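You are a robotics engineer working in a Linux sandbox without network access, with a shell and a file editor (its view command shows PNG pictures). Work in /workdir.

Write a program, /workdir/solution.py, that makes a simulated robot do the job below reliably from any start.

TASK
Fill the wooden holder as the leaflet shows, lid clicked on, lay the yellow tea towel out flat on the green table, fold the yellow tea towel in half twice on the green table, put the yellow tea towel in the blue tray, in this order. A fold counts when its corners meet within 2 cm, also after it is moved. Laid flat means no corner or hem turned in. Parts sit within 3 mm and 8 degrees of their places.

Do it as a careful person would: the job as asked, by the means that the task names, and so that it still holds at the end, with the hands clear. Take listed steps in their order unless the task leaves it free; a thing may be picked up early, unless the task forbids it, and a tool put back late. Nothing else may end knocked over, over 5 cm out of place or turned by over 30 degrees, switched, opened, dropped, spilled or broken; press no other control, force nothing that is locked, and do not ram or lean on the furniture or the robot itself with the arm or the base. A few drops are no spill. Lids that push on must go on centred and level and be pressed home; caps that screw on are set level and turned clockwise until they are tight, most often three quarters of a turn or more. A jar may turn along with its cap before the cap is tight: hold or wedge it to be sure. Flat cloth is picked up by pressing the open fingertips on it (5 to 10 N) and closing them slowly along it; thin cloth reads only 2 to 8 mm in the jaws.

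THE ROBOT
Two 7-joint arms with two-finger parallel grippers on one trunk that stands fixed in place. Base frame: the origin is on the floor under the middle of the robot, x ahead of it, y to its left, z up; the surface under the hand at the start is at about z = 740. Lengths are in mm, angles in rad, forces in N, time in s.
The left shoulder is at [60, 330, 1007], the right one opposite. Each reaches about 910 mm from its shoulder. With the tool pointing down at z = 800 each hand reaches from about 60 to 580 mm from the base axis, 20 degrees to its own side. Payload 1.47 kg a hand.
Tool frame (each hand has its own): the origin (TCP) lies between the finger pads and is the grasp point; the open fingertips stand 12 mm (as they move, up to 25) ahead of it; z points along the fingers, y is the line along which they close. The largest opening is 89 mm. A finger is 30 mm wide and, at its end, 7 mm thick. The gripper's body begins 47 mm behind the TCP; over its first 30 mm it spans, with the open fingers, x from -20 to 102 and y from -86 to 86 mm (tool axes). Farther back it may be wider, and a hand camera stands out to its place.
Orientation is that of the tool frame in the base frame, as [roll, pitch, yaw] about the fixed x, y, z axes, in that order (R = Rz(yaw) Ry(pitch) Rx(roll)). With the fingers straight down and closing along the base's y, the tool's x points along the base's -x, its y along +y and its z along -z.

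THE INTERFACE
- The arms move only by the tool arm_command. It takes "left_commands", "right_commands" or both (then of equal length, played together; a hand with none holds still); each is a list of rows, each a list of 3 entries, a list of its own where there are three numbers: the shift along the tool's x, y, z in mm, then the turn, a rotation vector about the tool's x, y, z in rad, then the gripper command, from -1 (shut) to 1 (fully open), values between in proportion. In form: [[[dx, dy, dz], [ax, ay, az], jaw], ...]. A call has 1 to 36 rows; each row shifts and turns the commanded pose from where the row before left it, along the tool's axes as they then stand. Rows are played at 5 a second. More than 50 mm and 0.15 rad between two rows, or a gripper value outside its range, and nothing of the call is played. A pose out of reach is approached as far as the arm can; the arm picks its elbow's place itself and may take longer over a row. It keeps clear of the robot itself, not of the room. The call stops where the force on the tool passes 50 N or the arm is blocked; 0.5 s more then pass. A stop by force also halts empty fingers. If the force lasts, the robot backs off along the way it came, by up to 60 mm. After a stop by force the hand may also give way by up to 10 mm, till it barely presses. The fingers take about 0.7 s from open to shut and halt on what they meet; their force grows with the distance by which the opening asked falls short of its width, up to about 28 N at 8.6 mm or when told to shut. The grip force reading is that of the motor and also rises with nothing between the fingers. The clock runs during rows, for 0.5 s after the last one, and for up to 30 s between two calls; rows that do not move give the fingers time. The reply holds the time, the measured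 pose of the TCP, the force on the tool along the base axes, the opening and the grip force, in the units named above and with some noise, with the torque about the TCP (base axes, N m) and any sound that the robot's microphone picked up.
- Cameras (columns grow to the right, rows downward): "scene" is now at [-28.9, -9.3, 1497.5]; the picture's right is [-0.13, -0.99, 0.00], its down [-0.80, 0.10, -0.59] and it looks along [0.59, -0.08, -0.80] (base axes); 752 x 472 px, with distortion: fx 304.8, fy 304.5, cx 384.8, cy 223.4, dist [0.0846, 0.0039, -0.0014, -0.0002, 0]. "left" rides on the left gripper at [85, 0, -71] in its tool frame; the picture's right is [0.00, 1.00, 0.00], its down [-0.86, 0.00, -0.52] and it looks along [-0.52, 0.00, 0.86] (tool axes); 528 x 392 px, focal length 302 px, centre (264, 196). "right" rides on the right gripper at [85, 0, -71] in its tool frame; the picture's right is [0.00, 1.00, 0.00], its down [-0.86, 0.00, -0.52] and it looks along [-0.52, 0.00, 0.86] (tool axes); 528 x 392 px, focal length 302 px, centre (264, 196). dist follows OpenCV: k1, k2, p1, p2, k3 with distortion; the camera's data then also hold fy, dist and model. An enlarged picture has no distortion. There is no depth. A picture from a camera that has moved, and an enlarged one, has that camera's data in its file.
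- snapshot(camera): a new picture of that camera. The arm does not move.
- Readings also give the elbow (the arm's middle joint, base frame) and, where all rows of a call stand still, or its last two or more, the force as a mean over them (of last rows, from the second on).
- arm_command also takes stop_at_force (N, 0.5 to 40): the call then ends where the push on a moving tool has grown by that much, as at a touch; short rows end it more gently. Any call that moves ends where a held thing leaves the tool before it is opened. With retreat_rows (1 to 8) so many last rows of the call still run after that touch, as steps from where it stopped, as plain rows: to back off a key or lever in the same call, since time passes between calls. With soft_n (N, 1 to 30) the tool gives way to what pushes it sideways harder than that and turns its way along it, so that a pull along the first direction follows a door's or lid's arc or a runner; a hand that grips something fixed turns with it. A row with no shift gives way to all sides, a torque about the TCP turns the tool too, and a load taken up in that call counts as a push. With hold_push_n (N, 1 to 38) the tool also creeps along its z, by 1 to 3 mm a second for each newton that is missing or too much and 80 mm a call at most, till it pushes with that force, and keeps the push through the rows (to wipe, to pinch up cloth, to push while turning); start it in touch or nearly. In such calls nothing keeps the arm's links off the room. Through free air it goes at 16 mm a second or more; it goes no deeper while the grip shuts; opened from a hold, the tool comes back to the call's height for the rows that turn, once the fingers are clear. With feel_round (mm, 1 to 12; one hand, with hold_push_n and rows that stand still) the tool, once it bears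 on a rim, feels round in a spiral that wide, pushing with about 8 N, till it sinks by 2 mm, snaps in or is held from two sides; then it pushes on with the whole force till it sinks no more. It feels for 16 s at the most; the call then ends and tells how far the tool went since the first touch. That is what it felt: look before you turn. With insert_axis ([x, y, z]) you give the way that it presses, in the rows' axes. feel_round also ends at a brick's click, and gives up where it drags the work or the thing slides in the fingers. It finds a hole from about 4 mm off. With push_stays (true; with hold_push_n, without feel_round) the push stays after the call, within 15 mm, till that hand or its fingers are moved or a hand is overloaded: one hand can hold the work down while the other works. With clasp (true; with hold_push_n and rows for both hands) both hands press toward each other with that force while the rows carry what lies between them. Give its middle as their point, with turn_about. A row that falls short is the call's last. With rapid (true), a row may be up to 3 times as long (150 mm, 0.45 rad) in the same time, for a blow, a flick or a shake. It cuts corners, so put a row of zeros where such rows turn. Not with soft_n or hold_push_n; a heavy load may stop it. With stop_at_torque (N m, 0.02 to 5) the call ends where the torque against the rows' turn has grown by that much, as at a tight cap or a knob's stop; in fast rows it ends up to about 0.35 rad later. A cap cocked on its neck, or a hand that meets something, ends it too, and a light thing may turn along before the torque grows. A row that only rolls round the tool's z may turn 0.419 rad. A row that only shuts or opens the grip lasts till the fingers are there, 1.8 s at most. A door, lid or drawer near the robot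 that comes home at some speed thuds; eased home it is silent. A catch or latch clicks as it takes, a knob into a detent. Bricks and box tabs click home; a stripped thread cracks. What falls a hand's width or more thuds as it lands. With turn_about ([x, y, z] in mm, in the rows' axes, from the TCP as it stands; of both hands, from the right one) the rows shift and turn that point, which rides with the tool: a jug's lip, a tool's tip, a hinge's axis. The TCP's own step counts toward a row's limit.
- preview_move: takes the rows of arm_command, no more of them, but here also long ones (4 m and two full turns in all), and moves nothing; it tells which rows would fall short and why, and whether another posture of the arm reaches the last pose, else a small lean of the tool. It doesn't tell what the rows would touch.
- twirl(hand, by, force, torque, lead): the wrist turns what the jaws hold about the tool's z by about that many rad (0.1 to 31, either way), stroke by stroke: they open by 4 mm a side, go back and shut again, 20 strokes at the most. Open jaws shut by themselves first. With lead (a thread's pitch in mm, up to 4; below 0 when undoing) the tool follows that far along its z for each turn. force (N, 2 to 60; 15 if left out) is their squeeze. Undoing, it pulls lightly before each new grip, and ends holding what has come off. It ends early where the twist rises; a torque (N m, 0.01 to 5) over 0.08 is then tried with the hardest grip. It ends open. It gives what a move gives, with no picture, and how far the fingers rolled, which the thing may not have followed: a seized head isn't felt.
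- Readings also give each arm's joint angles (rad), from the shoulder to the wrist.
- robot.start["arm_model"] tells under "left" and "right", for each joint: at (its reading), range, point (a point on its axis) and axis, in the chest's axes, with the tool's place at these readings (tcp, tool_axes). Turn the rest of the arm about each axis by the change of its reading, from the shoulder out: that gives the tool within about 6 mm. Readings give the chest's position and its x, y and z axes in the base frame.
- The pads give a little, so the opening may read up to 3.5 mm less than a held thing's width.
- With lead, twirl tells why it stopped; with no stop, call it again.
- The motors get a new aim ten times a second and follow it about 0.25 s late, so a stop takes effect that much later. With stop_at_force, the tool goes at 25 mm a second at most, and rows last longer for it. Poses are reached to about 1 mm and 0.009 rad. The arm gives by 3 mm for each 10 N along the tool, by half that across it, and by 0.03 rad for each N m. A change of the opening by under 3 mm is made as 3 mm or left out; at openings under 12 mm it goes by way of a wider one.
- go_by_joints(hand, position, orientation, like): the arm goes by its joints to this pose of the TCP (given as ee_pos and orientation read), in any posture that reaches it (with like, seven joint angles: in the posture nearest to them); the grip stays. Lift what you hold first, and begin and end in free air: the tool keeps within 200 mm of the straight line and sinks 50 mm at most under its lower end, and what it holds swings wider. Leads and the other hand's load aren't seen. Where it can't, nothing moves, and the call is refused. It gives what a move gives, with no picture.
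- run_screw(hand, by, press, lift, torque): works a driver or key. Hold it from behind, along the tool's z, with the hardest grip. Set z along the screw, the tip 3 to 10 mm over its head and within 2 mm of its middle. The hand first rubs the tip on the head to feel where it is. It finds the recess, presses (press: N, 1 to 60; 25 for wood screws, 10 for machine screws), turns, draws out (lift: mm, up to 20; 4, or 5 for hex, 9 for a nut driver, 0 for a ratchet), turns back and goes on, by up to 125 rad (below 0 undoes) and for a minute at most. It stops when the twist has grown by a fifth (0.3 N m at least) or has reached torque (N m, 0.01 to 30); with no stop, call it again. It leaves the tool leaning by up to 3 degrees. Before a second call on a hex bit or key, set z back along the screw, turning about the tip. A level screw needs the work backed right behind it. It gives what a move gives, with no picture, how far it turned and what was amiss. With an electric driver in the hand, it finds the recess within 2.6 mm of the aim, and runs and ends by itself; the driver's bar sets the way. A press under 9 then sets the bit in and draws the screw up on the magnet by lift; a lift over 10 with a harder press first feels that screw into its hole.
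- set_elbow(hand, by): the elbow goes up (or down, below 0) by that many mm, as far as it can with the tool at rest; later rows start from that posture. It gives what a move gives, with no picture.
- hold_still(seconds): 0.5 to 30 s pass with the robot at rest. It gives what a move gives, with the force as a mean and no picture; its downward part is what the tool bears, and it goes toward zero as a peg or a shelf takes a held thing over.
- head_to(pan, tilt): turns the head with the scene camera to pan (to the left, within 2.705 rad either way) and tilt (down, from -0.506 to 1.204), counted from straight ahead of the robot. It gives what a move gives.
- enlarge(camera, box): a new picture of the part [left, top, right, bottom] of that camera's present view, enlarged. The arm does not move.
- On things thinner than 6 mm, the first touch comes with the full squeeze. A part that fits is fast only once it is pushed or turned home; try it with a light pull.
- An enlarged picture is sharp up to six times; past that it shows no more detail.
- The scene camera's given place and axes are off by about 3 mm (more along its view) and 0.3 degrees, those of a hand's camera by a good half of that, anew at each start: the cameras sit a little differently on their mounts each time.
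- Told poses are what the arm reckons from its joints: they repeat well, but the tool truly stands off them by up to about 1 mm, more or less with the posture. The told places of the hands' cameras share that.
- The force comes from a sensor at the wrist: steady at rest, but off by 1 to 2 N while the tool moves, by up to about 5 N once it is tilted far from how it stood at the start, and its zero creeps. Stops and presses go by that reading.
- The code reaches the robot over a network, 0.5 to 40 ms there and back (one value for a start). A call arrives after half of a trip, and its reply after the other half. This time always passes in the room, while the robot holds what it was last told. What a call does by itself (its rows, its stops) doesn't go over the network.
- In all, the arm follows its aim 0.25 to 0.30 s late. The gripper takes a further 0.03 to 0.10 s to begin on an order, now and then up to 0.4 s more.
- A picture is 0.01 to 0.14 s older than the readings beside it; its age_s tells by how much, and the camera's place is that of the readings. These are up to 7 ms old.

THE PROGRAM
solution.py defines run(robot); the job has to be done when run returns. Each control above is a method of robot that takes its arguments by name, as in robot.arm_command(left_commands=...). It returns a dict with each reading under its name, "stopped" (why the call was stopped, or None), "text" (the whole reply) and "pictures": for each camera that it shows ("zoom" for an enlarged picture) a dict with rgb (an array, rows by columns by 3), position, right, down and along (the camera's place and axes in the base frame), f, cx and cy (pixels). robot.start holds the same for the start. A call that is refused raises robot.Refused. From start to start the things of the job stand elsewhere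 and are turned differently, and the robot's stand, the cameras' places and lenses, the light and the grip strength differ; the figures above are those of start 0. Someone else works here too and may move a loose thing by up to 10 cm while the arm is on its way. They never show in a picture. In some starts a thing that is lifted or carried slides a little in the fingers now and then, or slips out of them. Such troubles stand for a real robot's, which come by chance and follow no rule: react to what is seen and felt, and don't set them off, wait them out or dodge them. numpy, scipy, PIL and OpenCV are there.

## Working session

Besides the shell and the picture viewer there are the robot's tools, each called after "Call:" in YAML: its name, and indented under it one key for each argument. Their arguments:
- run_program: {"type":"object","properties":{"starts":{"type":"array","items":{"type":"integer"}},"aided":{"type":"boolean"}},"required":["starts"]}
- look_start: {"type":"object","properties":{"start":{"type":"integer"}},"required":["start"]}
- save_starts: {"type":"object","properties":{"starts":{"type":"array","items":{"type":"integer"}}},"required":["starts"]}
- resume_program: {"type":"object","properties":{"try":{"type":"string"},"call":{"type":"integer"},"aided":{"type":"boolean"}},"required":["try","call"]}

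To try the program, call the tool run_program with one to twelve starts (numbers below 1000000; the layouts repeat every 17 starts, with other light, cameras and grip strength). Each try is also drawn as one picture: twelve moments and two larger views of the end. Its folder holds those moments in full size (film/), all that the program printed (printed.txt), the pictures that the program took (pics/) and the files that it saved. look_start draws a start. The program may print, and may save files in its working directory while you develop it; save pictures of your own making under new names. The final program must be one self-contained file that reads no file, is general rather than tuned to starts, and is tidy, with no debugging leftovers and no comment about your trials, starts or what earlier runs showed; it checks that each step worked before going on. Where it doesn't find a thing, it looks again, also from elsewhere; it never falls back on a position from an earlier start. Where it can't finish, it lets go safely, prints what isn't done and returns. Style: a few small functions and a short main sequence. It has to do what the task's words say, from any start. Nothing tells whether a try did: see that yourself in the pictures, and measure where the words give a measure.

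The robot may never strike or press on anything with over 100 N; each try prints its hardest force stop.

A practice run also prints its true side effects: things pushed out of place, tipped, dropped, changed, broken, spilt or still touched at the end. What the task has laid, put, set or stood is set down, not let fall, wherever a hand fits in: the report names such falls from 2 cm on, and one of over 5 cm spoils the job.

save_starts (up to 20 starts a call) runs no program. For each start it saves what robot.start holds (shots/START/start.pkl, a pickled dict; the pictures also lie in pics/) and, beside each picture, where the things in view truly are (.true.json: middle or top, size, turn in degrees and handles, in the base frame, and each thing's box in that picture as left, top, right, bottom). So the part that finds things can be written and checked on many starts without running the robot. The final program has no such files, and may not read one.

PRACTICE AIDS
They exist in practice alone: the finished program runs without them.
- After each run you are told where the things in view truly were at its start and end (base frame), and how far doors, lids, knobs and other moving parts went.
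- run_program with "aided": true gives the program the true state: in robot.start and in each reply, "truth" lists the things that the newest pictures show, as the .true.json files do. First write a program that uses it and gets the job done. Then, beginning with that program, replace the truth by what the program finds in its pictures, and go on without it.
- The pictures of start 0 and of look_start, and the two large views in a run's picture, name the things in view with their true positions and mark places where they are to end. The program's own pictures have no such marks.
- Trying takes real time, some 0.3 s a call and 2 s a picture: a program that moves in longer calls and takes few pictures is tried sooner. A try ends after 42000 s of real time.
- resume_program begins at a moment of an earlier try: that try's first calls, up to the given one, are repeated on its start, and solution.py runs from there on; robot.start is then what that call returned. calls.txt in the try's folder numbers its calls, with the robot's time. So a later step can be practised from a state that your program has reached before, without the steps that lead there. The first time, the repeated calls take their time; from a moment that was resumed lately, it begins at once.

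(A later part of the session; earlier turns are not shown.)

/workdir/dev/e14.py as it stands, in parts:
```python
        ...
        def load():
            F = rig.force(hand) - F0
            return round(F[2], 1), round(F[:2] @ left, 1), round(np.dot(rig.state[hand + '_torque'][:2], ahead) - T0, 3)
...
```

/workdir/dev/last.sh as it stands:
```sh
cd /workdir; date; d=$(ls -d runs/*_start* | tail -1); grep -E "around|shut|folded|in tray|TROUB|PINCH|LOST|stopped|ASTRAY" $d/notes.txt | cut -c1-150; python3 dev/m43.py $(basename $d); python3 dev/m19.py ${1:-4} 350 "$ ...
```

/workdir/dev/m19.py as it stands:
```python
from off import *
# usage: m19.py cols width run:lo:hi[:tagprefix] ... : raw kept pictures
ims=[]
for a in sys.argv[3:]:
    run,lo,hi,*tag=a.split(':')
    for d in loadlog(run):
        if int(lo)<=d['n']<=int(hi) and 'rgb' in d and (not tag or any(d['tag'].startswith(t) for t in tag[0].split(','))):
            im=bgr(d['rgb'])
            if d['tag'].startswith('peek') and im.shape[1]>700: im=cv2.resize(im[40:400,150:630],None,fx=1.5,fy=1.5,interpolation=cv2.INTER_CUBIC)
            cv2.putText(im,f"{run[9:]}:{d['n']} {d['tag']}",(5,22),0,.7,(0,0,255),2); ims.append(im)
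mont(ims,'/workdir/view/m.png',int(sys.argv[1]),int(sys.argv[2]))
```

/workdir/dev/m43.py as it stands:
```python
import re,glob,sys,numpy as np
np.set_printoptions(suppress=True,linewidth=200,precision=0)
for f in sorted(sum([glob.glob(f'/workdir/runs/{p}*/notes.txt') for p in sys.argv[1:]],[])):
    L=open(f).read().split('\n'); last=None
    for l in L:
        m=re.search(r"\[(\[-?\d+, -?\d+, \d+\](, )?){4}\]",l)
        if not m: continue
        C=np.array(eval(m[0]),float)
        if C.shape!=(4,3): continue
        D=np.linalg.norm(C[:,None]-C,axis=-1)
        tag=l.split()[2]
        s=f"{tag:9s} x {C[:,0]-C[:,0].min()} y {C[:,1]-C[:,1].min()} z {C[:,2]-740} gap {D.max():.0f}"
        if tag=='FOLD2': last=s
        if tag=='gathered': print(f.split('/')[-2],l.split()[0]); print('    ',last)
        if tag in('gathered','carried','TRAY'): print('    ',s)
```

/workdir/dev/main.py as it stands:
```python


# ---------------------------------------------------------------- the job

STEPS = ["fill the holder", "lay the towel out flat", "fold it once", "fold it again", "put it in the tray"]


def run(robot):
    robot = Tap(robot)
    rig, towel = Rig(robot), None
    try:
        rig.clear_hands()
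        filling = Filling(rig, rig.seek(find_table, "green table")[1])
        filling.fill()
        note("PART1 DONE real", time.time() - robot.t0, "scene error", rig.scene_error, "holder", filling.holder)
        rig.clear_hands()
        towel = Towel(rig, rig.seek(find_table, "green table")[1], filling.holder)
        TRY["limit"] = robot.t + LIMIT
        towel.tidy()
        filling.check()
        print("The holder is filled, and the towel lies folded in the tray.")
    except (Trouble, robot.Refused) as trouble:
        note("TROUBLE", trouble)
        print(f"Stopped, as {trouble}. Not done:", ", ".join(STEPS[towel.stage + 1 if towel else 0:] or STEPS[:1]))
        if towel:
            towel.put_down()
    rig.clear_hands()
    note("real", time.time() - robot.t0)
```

Call:
resume_program:
  try: "042_start104"
  call: 314
  aided: true

```text
start 104: the program ran to its end; ended at 648 s after 66 calls; force stops 0; side effects: none; picture: runs/066_start104/film.png
truly, at the start (base frame, mm): wooden holder middle [686.0, 314.0, 769.0], turned -99.0 degrees; large pastry ring middle [475.0, 295.0, 748.0], turned 10.0 degrees; medium pastry ring middle [542.0, 523.0, 748.0], turned 18.0 degrees; small pastry ring middle [546.0, 115.0, 748.0], turned -160.0 degrees; tiny pastry ring middle [547.0, 214.0, 748.0], turned 79.0 degrees; round cake stamp middle [638.0, 472.0, 765.0], turned 109.0 degrees; square cake stamp middle [575.0, 409.0, 765.0], turned -58.0 degrees; triangular cake stamp middle [462.0, 562.0, 765.0], turned -26.0 degrees; oblong cake stamp middle [518.0, 374.0, 765.0], turned -89.0 degrees; dye pot middle [405.0, 73.0, 755.0], turned 179.0 degrees; dye pot lid middle [450.0, 388.0, 746.0], turned -165.0 degrees; yellow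 tea towel middle [530.0, -25.0, 760.0], its own corners [[450.0, -92.0, 741.0], [601.0, -119.0, 745.0], [663.0, 38.0, 741.0], [505.0, 100.0, 741.0]], 25% lying open; green table top [715.0, 0.0, 740.0], turned -90.0 degrees; tray top [595.0, -363.0, 744.0], turned -114.0 degrees
truly, at the end (base frame, mm): wooden holder middle [686.0, 314.0, 769.0], turned -99.0 degrees; large pastry ring middle [698.0, 392.0, 766.0], turned 17.0 degrees; medium pastry ring middle [698.0, 392.0, 776.0], turned 2.0 degrees; small pastry ring middle [698.0, 391.0, 786.0], turned 120.0 degrees; tiny pastry ring middle [698.0, 391.0, 796.0], turned 99.0 degrees; round cake stamp middle [664.0, 336.0, 775.0], turned 81.0 degrees; square cake stamp middle [714.0, 329.0, 775.0], turned -99.0 degrees; triangular cake stamp middle [659.0, 284.0, 775.0], turned -99.0 degrees; oblong cake stamp middle [706.0, 277.0, 775.0], turned -99.0 degrees; dye pot middle [672.0, 228.0, 765.0], turned -154.0 degrees; dye pot lid middle [672.0, 228.0, 781.0], turned 178.0 degrees; yellow tea towel middle [562.0, -403.0, 748.0], its own corners [[437.0, -447.0, 745.0], [431.0, -444.0, 748.0], [433.0, -434.0, 750.0], [441.0, -434.0, 745.0]], 27% lying open; green table top [715.0, 0.0, 740.0], turned -90.0 degrees; tray top [571.0, -397.0, 744.0], turned -108.0 degrees; blue tray middle [571.0, -397.0, 752.0], turned -108.0 degrees
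```

```bash
cd /workdir; sh dev/last.sh 5 hand,close,side,tray 36; grep -E "front|gathered|NOT" $(ls -d runs/*_start* | tail -1)/notes.txt | cut -c1-130
```

```text
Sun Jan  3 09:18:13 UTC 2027
[12 552s] PINCHED right 78 14 8 ok [5.9] [-0.2 -0.   0. ]
[15 562s]   around across [ 134. -132. -130.  135.] along [ -9. -18. -16. -12.] z [1. 1. 3. 3.] w 74.0 5.9
[19 566s]   shut across [ 111. -110. -109.  110.] along [-19. -27. -24. -20.] z [1. 1. 3. 2.] w 3.5 5.9
[33 593s] folded? 2 True [0.26, 0.58, 0.7, 0.64] 100.0
[47 618s]   shut across [10. 15. 14. 13.] along [-84. -81. -73. -69.] z [ 5.  9. 16.  4.] w 30.0 4.3
[66 648s] in tray? 15.83 39182.81
066_start104 [40
     FOLD2     x [ 0.  1. 10. 11.] y [0. 5. 6. 2.] z [1. 4. 6. 1.] gap 13
     gathered  x [5. 0. 0. 7.] y [ 0.  1. 10. 11.] z [ -6.  -7.  -4. -13.] gap 14
     carried   x [ 2.  7. 26.  0.] y [16.  4.  0. 42.] z [241. 251. 268. 232.] gap 61
     carried   x [ 0.  2. 15.  8.] y [17.  6.  0. 48.] z [211. 220. 234. 202.] gap 58
     carried   x [1. 0. 7. 9.] y [ 0.  1.  0. 21.] z [62. 68. 81. 52.] gap 36
     carried   x [ 4.  0.  6. 10.] y [ 0.  3.  9. 11.] z [16. 21. 30. 19.] gap 17
     TRAY      x [ 6.  0.  2. 10.] y [ 0.  3. 13. 13.] z [ 5.  8. 10.  5.] gap 14
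[39 609s] front 375.82 [339.82 -83.74]
[40 609s]   gathered [[344, -170, 734], [339, -169, 733], [339, -160, 736], [346, -159, 727]] open 0.26 top 752.0 sides [ 5.  9. 1
```

View /workdir/view/m.png

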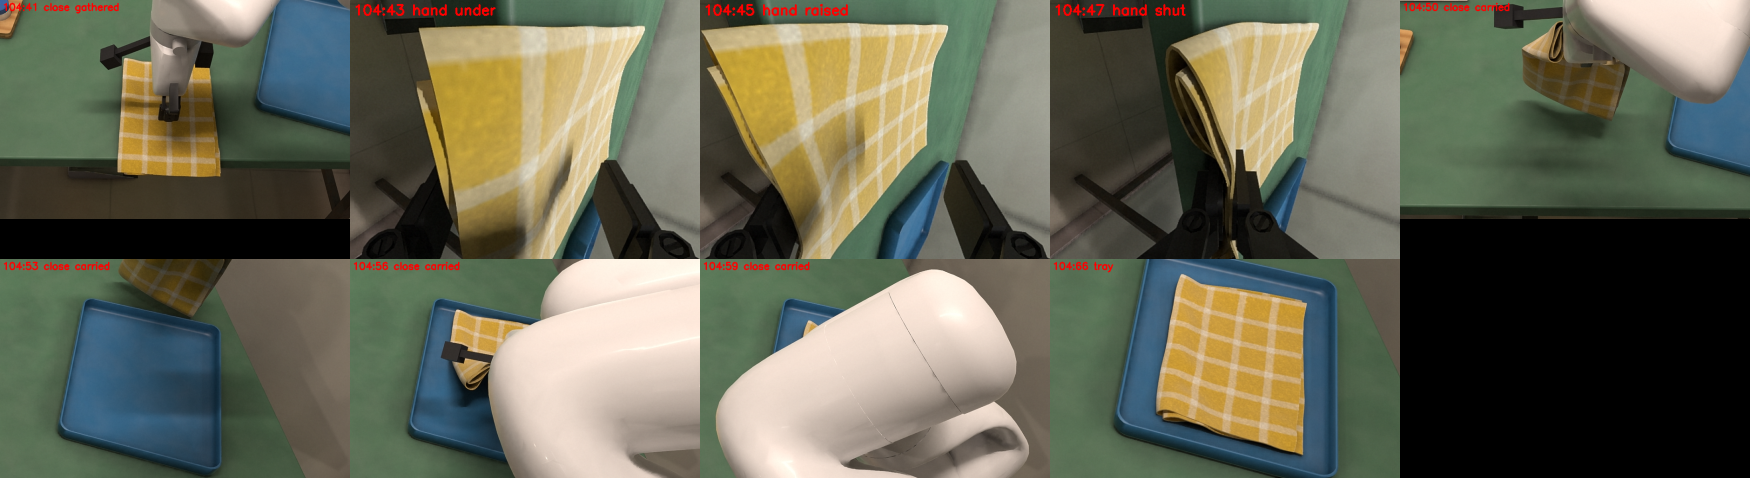

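```bash
cd /workdir; ls shots | tr '\n' ' '; python3 - <<'E'
import json,glob
seen={}
for f in glob.glob('shots/*/pics/*scene.true.json'):
    k=int(f.split('/')[1]); T=json.load(open(f)); T=T if isinstance(T,list) else T.get('things',T)
    d={t['name']:t for t in T}
    tr=d.get('blue tray') or d.get('tray'); tb=d['green table']
    if tr: seen.setdefault(k%17,[]).append((k,[round(v) for v in (tr.get('centre') or tr.get('top'))[:2]],round(tr['yaw']+90)))
for k in sorted(seen): print(k,seen[k])
E
cat dev/kin.py | head -40; grep -n "def find_table" -A22 dev/*.py | grep -E "^dev/(parts|holder|fit).py" | cut -d- -f3- | head -30
```

```text
0 1 10 11 12 13 14 15 16 2 3 4 5 6 7 8 9 0 [(0, [600, -458], 9)]
1 [(1, [617, -296], -16)]
2 [(2, [595, -363], -24)]
3 [(3, [488, -502], 6)]
4 [(4, [620, -292], -18)]
5 [(5, [744, -426], 3)]
6 [(6, [600, -350], -25)]
7 [(7, [534, -362], -9)]
8 [(8, [496, -304], 8)]
9 [(9, [605, -466], -1)]
10 [(10, [668, -534], -5)]
11 [(11, [702, -489], 19)]
12 [(12, [630, -363], 17)]
13 [(13, [546, -438], -1)]
14 [(14, [556, -425], 1)]
15 [(15, [626, -548], -3)]
16 [(16, [692, -394], 16)]
import numpy as np, pickle
from scipy.spatial.transform import Rotation as Rot
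from scipy.optimize import least_squares
d=pickle.load(open('/workdir/shots/0/start.pkl','rb'))
AM=d['arm_model']
def fk(h,q,full=False):
    m=AM[h]; R=np.eye(3); t=np.zeros(3); pts=[]
    for a,p,q0,qi in zip(m['axis'],m['point'],m['at'],q):
        a=np.array(a)/np.linalg.norm(a); p=np.array(p)
        pts.append(R@p+t+[0,0,1007])
        Ri=Rot.from_rotvec(a*(qi-q0)).as_matrix()
        t=R@(p-Ri@p)+t; R=R@Ri
    out=(R@m['tcp']+t+[0,0,1007], R@np.array(m['tool_axes']).T)
    return out+(np.array(pts),) if full else out
def down(yaw=0.0):
    return Rot.from_euler('z', yaw).as_matrix() @ np.diag([-1., 1., -1.])
def ik(h,p,R,q0):
    lo,hi=np.array(AM[h]['range']).T
    def f(q):
        a,b=fk(h,q)
        return np.r_[a-p,300*Rot.from_matrix(b.T@R).as_rotvec(),0.01*(q-q0)]
    s=least_squares(f,np.clip(q0,lo+.01,hi-.01),bounds=(lo,hi))
    return s.x,np.linalg.norm(s.fun[:6])
if __name__=='__main__':
    for h in AM:
        print(h,np.round(fk(h,np.zeros(7),True)[2],1),np.round(fk(h,np.zeros(7))[0],1),np.round(fk(h,np.zeros(7))[1],2))
    for i in range(17):
        s=pickle.load(open(f'/workdir/shots/{i}/start.pkl','rb'))
        print(i,s['left_joint angles'],s['right_joint angles'],np.round(fk('left',s['left_joint angles'])[0]-s['left_ee_pos'],1))
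    for z in (750,800,900,1000,1100,1200):
      for tilt in (0,0.2,0.4):
        for x in range(600,1000,5):
            q,e=ik('right',np.array([x,-330,z]),Rot.from_euler('y',-tilt).as_matrix()@down(0),np.array([0,.8,0,2,0,1,-3.0]))
            if e>1: print(z,tilt,x-5-60); break
dev/parts.py:71:def find_table(view):
    """The lowest and the highest corner of the green table top."""
    grid = Map((150, -950), (1350, 850), 3)
    green = largest_patch(ndimage.binary_opening(grid.layer(view, colours(view)["green"], TABLE) > 0.5, iterations=3))
    top = grid.xy[green]
    if len(top) < 20000:
        return None
    fronts = grid.xy[green.argmax(0), 0, 0][green.any(0)]
    near = top[top[:, 0] < np.median(fronts) + 250]
    apron = TABLE_THICKNESS * (np.median(fronts) - view.eye[0]) / (view.eye[2] - TABLE + TABLE_THICKNESS)
    return (np.array([np.percentile(fronts, 30) + apron + 5, np.percentile(near[:, 1], 0.3)]),
            np.array([np.percentile(top[:, 0], 99.5), np.percentile(near[:, 1], 99.7)]))


# ---------------------------------------------------------------- the holder and its parts

@dataclass(frozen=True, eq=False)
class Part:
    name: str
    kind: str
    width: float    # where it is gripped
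    height: float
    tips: float     # how far above its underside the fingertips hold it
```

```bash
cd /workdir; ls dev | head -100; wc -l dev/base.py dev/fit.py dev/parts.py dev/holder.py dev/cloth.py dev/towel.py dev/dbg.py dev/main.py
```

```text
base.py
build.sh
cloth.py
cloth0.py
cloth4.py
cloth5.py
dbg.py
e1.py
e10.py
e11.py
e12.py
e13.py
e14.py
e15.py
e16.py
e17.py
e18.py
e19.py
e2.py
e20.py
e21.py
e22.py
e23.py
e24.py
e25.py
e26.py
e3.py
e4.py
e5.py
e6.py
e7.py
e8.py
e9.py
edit.py
explib.py
fit.py
full.sh
holder.py
holder0.py
holder1.py
kin.py
last.sh
lint.py
m1.py
m10.py
m11.py
m12.py
m13.py
m14.py
m15.py
m16.py
m17.py
m18.py
m19.py
m2.py
m20.py
m21.py
m22.py
m23.py
m24.py
m25.py
m26.py
m27.py
m28.py
m29.py
m3.py
m30.py
m31.py
m32.py
m33.py
m34.py
m35.py
m36.py
m37.py
m38.py
m39.py
m4.py
m40.py
m41.py
m42.py
m43.py
m5.py
m6.py
m7.py
m8.py
m9.py
main.py
mock.py
mont.py
off.py
parts.py
parts0.py
towel.py
towel0.py
towel1.py
towel10.py
towel11.py
towel12.py
towel13.py
towel2.py
   261 dev/base.py
   103 dev/fit.py
   266 dev/parts.py
   420 dev/holder.py
   180 dev/cloth.py
   615 dev/towel.py
    68 dev/dbg.py
    28 dev/main.py
  1941 total
```

```bash
cd /workdir; cat dev/base.py; cat dev/main.py; cat dev/dbg.py; cat dev/full.sh dev/build.sh dev/var.sh dev/last.sh
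```

```text
from dataclasses import dataclass
from itertools import permutations, product

import cv2
import numpy as np
from scipy import ndimage
from scipy.optimize import least_squares
from scipy.spatial.transform import Rotation

TABLE = 740.0
SHOULDER = {"left": np.array([60.0, 330.0]), "right": np.array([60.0, -330.0])}
SIDE = {"left": 1, "right": -1}
OTHER = {"left": "right", "right": "left"}
FULL_GAP = 89.0


def finger_reach(gap):
    """How far the fingertips stand ahead of the TCP at this opening."""
    return np.interp(gap, [0, 15, 30, 50, 70, 89], [24.5, 25.2, 24.8, 22.9, 18.6, 12.3])


class Trouble(Exception):
    """A step cannot be finished."""


# ---------------------------------------------------------------- geometry

def unit(v):
    return np.asarray(v, float) / (np.linalg.norm(v) + 1e-9)


def heading(angle):
    return np.array([np.cos(angle), np.sin(angle)])


def angle_of(v):
    return np.arctan2(v[1], v[0])


def wrap(angle, period=2 * np.pi):
    return (angle + period / 2) % period - period / 2


def turned(points, angle):
    c, s = np.cos(angle), np.sin(angle)
    return np.asarray(points, float) @ np.array([[c, s], [-s, c]])


def at_height(points, z):
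    points = np.asarray(points, float)
    return np.concatenate([points, np.broadcast_to(z, points.shape[:-1])[..., None]], -1)


def pose(xy, z, turn, lean=(0, 0)):
    """A hand pose: place, heading of the camera's side, and the fingers' lean from straight down."""
    return np.array([xy[0], xy[1], z, turn, lean[0], lean[1]], float)


def frame(p):
    return (Rotation.from_rotvec([p[5], -p[4], 0]) * Rotation.from_euler("z", p[3])).as_matrix()


def pose_of(place, axes, near_turn):
    lean = -unit(axes[:2, 2]) * np.arccos(np.clip(axes[2, 2], -1, 1))
    turn = angle_of(Rotation.from_rotvec([-lean[1], lean[0], 0]).apply(axes[:, 0]))
    return pose(place, place[2], near_turn + wrap(turn - near_turn), lean)


def tool_axes(p):
    return frame(p) * [1, -1, -1]


def placed(p, points):
    return p[:3] + np.asarray(points, float) @ frame(p).T


def carried(p, old, new):
    """Where pose p comes to be when something fixed to it goes from pose old to pose new."""
    change = frame(new) @ frame(old).T
    return pose_of(new[:3] + change @ (p - old)[:3], change @ frame(p), p[3] + new[3] - old[3])


def raised(p, by):
    return p + [0, 0, by, 0, 0, 0]


def bearing(hand, xy):
    """The heading at which the wrist is in the middle of its range."""
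    return angle_of(np.asarray(xy[:2]) - SHOULDER[hand])


def in_reach(hand, p, spare=15):
    """Whether the wrist is near enough to the shoulder at this pose."""
    fingers = tool_axes(p)[:, 2]
    flange = p[:3] - 247 * fingers - at_height(SHOULDER[hand], 1007)
    along = flange @ fingers
    return np.hypot(along, np.linalg.norm(flange - along * fingers) - 76) < 645 - spare


def upright(hand, xy, z, turn=None, lean=(0, 0)):
    """A pose in reach, with the fingers as near to upright, or to the given lean, as may be."""
    outward = bearing(hand, xy)
    turn = outward if turn is None else outward + wrap(turn - outward)
    for stoop in np.arange(0, 1.0, 0.025):
        p = pose(xy, z, turn, lean + stoop * heading(outward))
        if in_reach(hand, p):
            break
    return p


def tips_at(p, place, gap):
    """The pose p shifted so that the fingertips are at the place."""
    return p + np.r_[place - placed(p, [0, 0, -finger_reach(gap)]), 0, 0, 0]


# ---------------------------------------------------------------- cameras

class View:
    """A picture with its camera."""

    def __init__(self, picture):
        self.rgb = picture["rgb"]
        self.eye = np.array(picture["position"], float)
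        axes = np.array([picture["right"], picture["down"], picture["along"]], float)
        self.axes = Rotation.from_matrix(axes).as_matrix()
        self.focal = np.array([picture["f"], picture.get("fy", picture["f"])])
        self.centre = np.array([picture["cx"], picture["cy"]]) - 0.5
        self.k1 = picture["dist"][0] if "dist" in picture else 0.0

    def pixels(self, points):
        local = (np.asarray(points, float) - self.eye) @ self.axes.T
        flat = local[..., :2] / np.maximum(local[..., 2:], 1.0)
        return self.centre + self.focal * flat * (1 + self.k1 * (flat ** 2).sum(-1, keepdims=True))

    def on_plane(self, pixels, z):
        flat = (np.asarray(pixels, float) - self.centre) / self.focal
        flat = flat / (1 + self.k1 * (flat ** 2).sum(-1, keepdims=True))
        rays = at_height(flat, 1.0) @ self.axes
        return self.eye[:2] + rays[..., :2] * (z - self.eye[2]) / rays[..., 2:]


# ---------------------------------------------------------------- the robot

class Rig:
    """The robot, moved by absolute poses and finger gaps."""

    def __init__(self, robot):
        self.robot = robot
        self.state = robot.start
        self.gap = {hand: FULL_GAP if self.width(hand) > 80 else 0.0 for hand in SIDE}
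        self.sounds, self.parked = [], set()
        self.scene_error = np.zeros(3)

    def width(self, hand):
        return self.state[hand + "_grip_width"]

    def force(self, hand):
        return np.array(self.state[hand + "_contact_force"])

    def pose(self, hand):
        place = self.state[hand + "_ee_pos"]
        axes = Rotation.from_euler("xyz", self.state[hand + "_orientation"]).as_matrix()
        wrist = bearing(hand, place) + SIDE[hand] * self.state[hand + "_joint angles"][6]
        return pose_of(place, axes * [1, -1, -1], wrist)

    def play(self, paths, **options):
        """Plays lists of (pose, gap), one entry a row; tells whether the robot stopped early."""
        rows = {}
        for hand, path in paths.items():
            last, rows[hand] = self.pose(hand), []
            for p, gap in path:
                axes = tool_axes(last)
                turn = Rotation.from_matrix(axes.T @ tool_axes(p)).as_rotvec()
                jaw = float(np.clip(2 * gap / FULL_GAP - 1, -1, 1))
                rows[hand].append([((p - last)[:3] @ axes).round(4).tolist(), turn.round(6).tolist(), jaw])
                last = p
        for first in range(0, len(path), 36):
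            commands = {hand + "_commands": rows[hand][first:first + 36] for hand in rows}
            self.state = self.robot.arm_command(**commands, **options)
            self.parked -= set(paths)
            self.sounds += [line for line in self.state["text"].splitlines() if line.startswith("heard")]
            self.gap.update({hand: paths[hand][first:first + 36][-1][1] for hand in paths})
            astray = max(np.linalg.norm((self.pose(hand) - paths[hand][first:first + 36][-1][0])[:3]) for hand in paths)
            if astray > 20 and not self.state["stopped"] and "hold_push_n" not in options:
                note("ASTRAY", astray, {h: self.pose(h) - paths[h][first:first + 36][-1][0] for h in paths}, self.state["text"].splitlines()[-1][:200])
            if self.state["stopped"] or astray > 25:
                return True
        return False

    def move(self, goals, gap=None, step=45.0, rest=0, **options):
        """Takes each hand in goals through its pose or list of poses, all hands in step."""
        legs = {hand: np.vstack([self.pose(hand), goal]) for hand, goal in goals.items()}
        paths = {hand: [] for hand in goals}
        for spans in zip(*(np.diff(leg, axis=0) for leg in legs.values())):
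            count = max(max(np.linalg.norm(s[:3]) / step, (abs(s[3]) + np.linalg.norm(s[4:])) / 0.14) for s in spans)
            count = max(1, int(np.ceil(count)))
            for (hand, path), span in zip(paths.items(), spans):
                start = path[-1] if path else legs[hand][0]
                path += [start + span * k / count for k in range(1, count + 1)]
        return self.play({hand: [(p, self.gap[hand] if gap is None else gap) for p in path + path[-1:] * rest]
                          for hand, path in paths.items()}, **options)

    def rise(self, hand, z=TABLE + 130):
        now = self.pose(hand)
        if now[2] < z - 5:
            self.move({hand: upright(hand, now, z, now[3])})

    def look(self, hand, xy, height):
        """The hand camera's view from above a place, with the fingers open."""
        self.rise(hand)
        self.move({hand: upright(hand, xy, TABLE + height)}, gap=FULL_GAP, rest=1)
        return self.view(hand)

    def park(self, hand):
        """Takes an empty hand out of the head's view of the table."""
        if hand in self.parked:
            return
        self.rise(hand)
        goal = pose((270, 540 * SIDE[hand]), 1020, 0.8 * SIDE[hand])
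        for _ in range(2):
            try:
                self.state = self.robot.go_by_joints(
                    hand=hand, position=goal[:3].tolist(), like=[-0.8, -0.6, 0, 2.5, 0, 1.25, 0],
                    orientation=Rotation.from_matrix(tool_axes(goal)).as_euler("xyz").tolist())
                break
            except self.robot.Refused:
                note("PARK refused")
                self.move({hand: [upright(hand, (400, 330 * SIDE[hand]), 1000), goal]})
        self.parked.add(hand)

    def clear_hands(self):
        """Parks the hands. The farther one goes first, since its arm may be passing over the other."""
        for hand in sorted(SIDE, key=lambda hand: -self.pose(hand)[0]):
            self.park(hand)

    def corrected(self, camera, picture):
        view = View(picture)
        view.eye -= self.scene_error * (camera == "scene")
        return view

    def view(self, camera):
        return self.corrected(camera, self.robot.snapshot(camera=camera)["pictures"][camera])

    def seek(self, find, name):
        """The head's view and what find makes of it. While that is None, the head turns and looks again."""
        pan, tilt = self.robot.start["head pan, tilt"]
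        for aside, down in [(0.4, 0), (-0.4, 0), (0, 0.2), (0, 0), (0, 0)]:
            view = self.view("scene")
            if (found := find(view)) is not None:
                return view, found
            self.state = self.robot.head_to(pan=pan + aside, tilt=min(tilt + down, 1.2))
        raise Trouble(f"the {name} is nowhere to be seen")

    def close_view(self, camera, whole, points):
        """An enlarged picture that just holds the points; whole is a present view of that camera."""
        pixels = whole.pixels(points).reshape(-1, 2)
        size = np.array(whole.rgb.shape[1::-1])
        half = size / 2 * np.clip((np.ptp(pixels, axis=0) / size).max(), 1 / 6, 1)
        middle = np.clip((pixels.min(0) + pixels.max(0)) / 2, half, size - half)
        box = [int(round(v)) for v in (*(middle - half), *(middle + half))]
        return self.corrected(camera, self.robot.enlarge(camera=camera, box=box)["pictures"]["zoom"])


# ---------------------------------------------------------------- the job

STEPS = ["fill the holder", "lay the towel out flat", "fold it once", "fold it again", "put it in the tray"]


def run(robot):
    robot = Tap(robot)
    rig, towel = Rig(robot), None
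    try:
        rig.clear_hands()
        filling = Filling(rig, rig.seek(find_table, "green table")[1])
        filling.fill()
        note("PART1 DONE real", time.time() - robot.t0, "scene error", rig.scene_error, "holder", filling.holder)
        rig.clear_hands()
        towel = Towel(rig, rig.seek(find_table, "green table")[1], filling.holder)
        TRY["limit"] = robot.t + LIMIT
        towel.tidy()
        filling.check()
        print("The holder is filled, and the towel lies folded in the tray.")
    except (Trouble, robot.Refused) as trouble:
        note("TROUBLE", trouble)
        print(f"Stopped, as {trouble}. Not done:", ", ".join(STEPS[towel.stage + 1 if towel else 0:] or STEPS[:1]))
        if towel:
            towel.put_down()
    rig.clear_hands()
    note("real", time.time() - robot.t0)

# ---- development helpers
import pickle, time, os
np.set_printoptions(precision=2, suppress=True, linewidth=200)
TAP = None; LOG = []
class Tap:
    """Wraps the robot: keeps the truth."""
    def __init__(s, robot):
        global TAP
        TAP = s
        s._r = robot; s.start = robot.start; s.Refused = robot.Refused; s.truth = {}; s.n = 0; s.last = None; s.t0 = time.time(); s.t = 0
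        s._note(robot.start)
    def _note(s, r):
        for t in r.get('truth') or []: s.truth[t['name']] = t
        s.last = r; s.t = r.get('time', s.t)
        return r
    def __getattr__(s, name):
        def f(**kw):
            r = getattr(s._r, name)(**kw); s.n += 1
            if 'sound' in r.get('text', '') or 'heard' in r.get('text', ''): note('SOUND', [l for l in r['text'].split('\n') if 'sound' in l or 'heard' in l])
            return s._note(r)
        return f
def note(*a):
    with open('notes.txt', 'a') as f:
        print(f'[{TAP.n} {TAP.t:.0f}s]', *[round(float(x), 2) if isinstance(x, (float, np.floating)) else x for x in a], file=f)
def keep(tag, v, **kw):
    with open('log.pkl', 'ab') as f:
        pickle.dump(dict(tag=tag, n=TAP.n, **(vars(v) if v is not None else {}), **kw), f)
def show(g, tag, h):
    r = g.state
    note(f"{tag} {h[0]} {np.round(g.pose(h)[:3],1).tolist()} {np.round(g.pose(h)[3:],2).tolist()} F={r[h+'_contact_force']} w={r[h+'_grip_width']} {'STOP '+r['stopped'][:70] if r['stopped'] else ''}")
def towel_state():
    t = TAP.truth.get('yellow tea towel')
    if not t: return ()
    C = np.array(t['own_corners'])
    return (C.astype(int).tolist(), 'open', t['lies_open'], 'top', t['top_z'], 'sides', np.linalg.norm(C - np.roll(C, -1, 0), axis=1).round(), 'diag', np.linalg.norm(C[:2] - C[2:], axis=1).round())
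def towel_note(tag, view, cloth):
    note(tag.upper(), 'area', round(cloth.area / 1000), cloth.lengths().round(), [round(float(c.quality), 2) for c in cloth.corners[:5]], *towel_state())
    keep(tag, view, truth=TAP.truth.get('yellow tea towel'), low=cloth.grid.low, high=cloth.grid.xy[-1, -1])
def hold_note(h):
    note('HOLD', 'hem' if h.poses else 'loose', 'same' if h.same_face else 'flip', ''.join(k[0] for k in h.cornered) or '-', h.worth,
         *[f"{k[0]}{s.quality:.1f} {s.xy.round().tolist()} {true_miss(s.xy)}" for k, s in h.spots.items()], *[p[3:] for p in (h.poses or {}).values()])
def towel_peek(rig, tag, *a, view=None):
    v = view or rig.view('scene')
    note('  ' + tag, *a, *towel_state())
    keep('peek ' + tag, v, truth=TAP.truth.get('yellow tea towel'))
def towel_close(rig, tag, xy, *a):
    v = rig.view('scene')
    note('  ' + tag, *a, *towel_state())
    keep('close ' + tag, rig.close_view('scene', v, prism(box(340, 340) + xy[:2], TABLE, TABLE + 120)), truth=TAP.truth.get('yellow tea towel'))
def true_miss(xy):
    t = TAP.truth.get('yellow tea towel')
    return 'miss %d' % np.linalg.norm(np.array(t['own_corners'])[:, :2] - xy, axis=1).min() if t else ''
def ridge_note(t, near, tag):
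    T = TAP.truth.get('yellow tea towel'); d = None
    if T:
        t.rig.view('scene'); C = np.array(TAP.truth['yellow tea towel']['own_corners'], float)
        d = (C[:, :2] - t.tips(near)[:2]) @ heading(t.edge()[3] + np.pi / 2)
    note('RIDGE', tag, 'true', None if d is None else d.round(), 'w', t.rig.width(near), t.rig.width(OTHER[near]))
def hand_close(rig, hand, tag, p):
    v = rig.view(hand); keep('hand ' + tag, v); keep('close ' + tag, rig.close_view('scene', rig.view('scene'), prism(box(400, 400) + p[:2] + [80, 0], TABLE, TABLE + 60)))
    note('  ' + tag, *towel_state())

def hand_peek(rig, hand, tag):
    v = rig.view(hand); keep('hand ' + tag, v); T = TAP.truth.get('yellow tea towel'); d = ()
    if T:
        C = np.array(T['own_corners'], float); M = rig.pose(hand); u = heading(M[3]); d = ('across', ((C[:, :2] - M[:2]) @ turned(u, np.pi / 2)).round(), 'along', ((C[:, :2] - M[:2]) @ u).round(), 'z', C[:, 2] - TABLE)
    note('  ' + tag, *d, 'w', rig.width('left'), rig.width('right'))
cd /workdir/dev; cat base.py fit.py parts.py holder.py cloth.py towel.py dbg.py main.py > ../solution.py; echo "LIMIT = $1" >> ../solution.py; python3 -m py_compile ../solution.py
cd /workdir/dev; cat base.py fit.py parts.py holder.py cloth.py towel.py dbg.py $1 > ../solution.py; python3 -m py_compile ../solution.py
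sh /workdir/dev/build.sh $1; echo "V.update($2)" >> /workdir/solution.py
cd /workdir; date; d=$(ls -d runs/*_start* | tail -1); grep -E "around|shut|folded|in tray|TROUB|PINCH|LOST|stopped|ASTRAY" $d/notes.txt | cut -c1-150; python3 dev/m43.py $(basename $d); python3 dev/m19.py ${1:-4} 350 "$(basename $d):${3:-30}:1000:${2:-hand,close,fold2,tray}"
```

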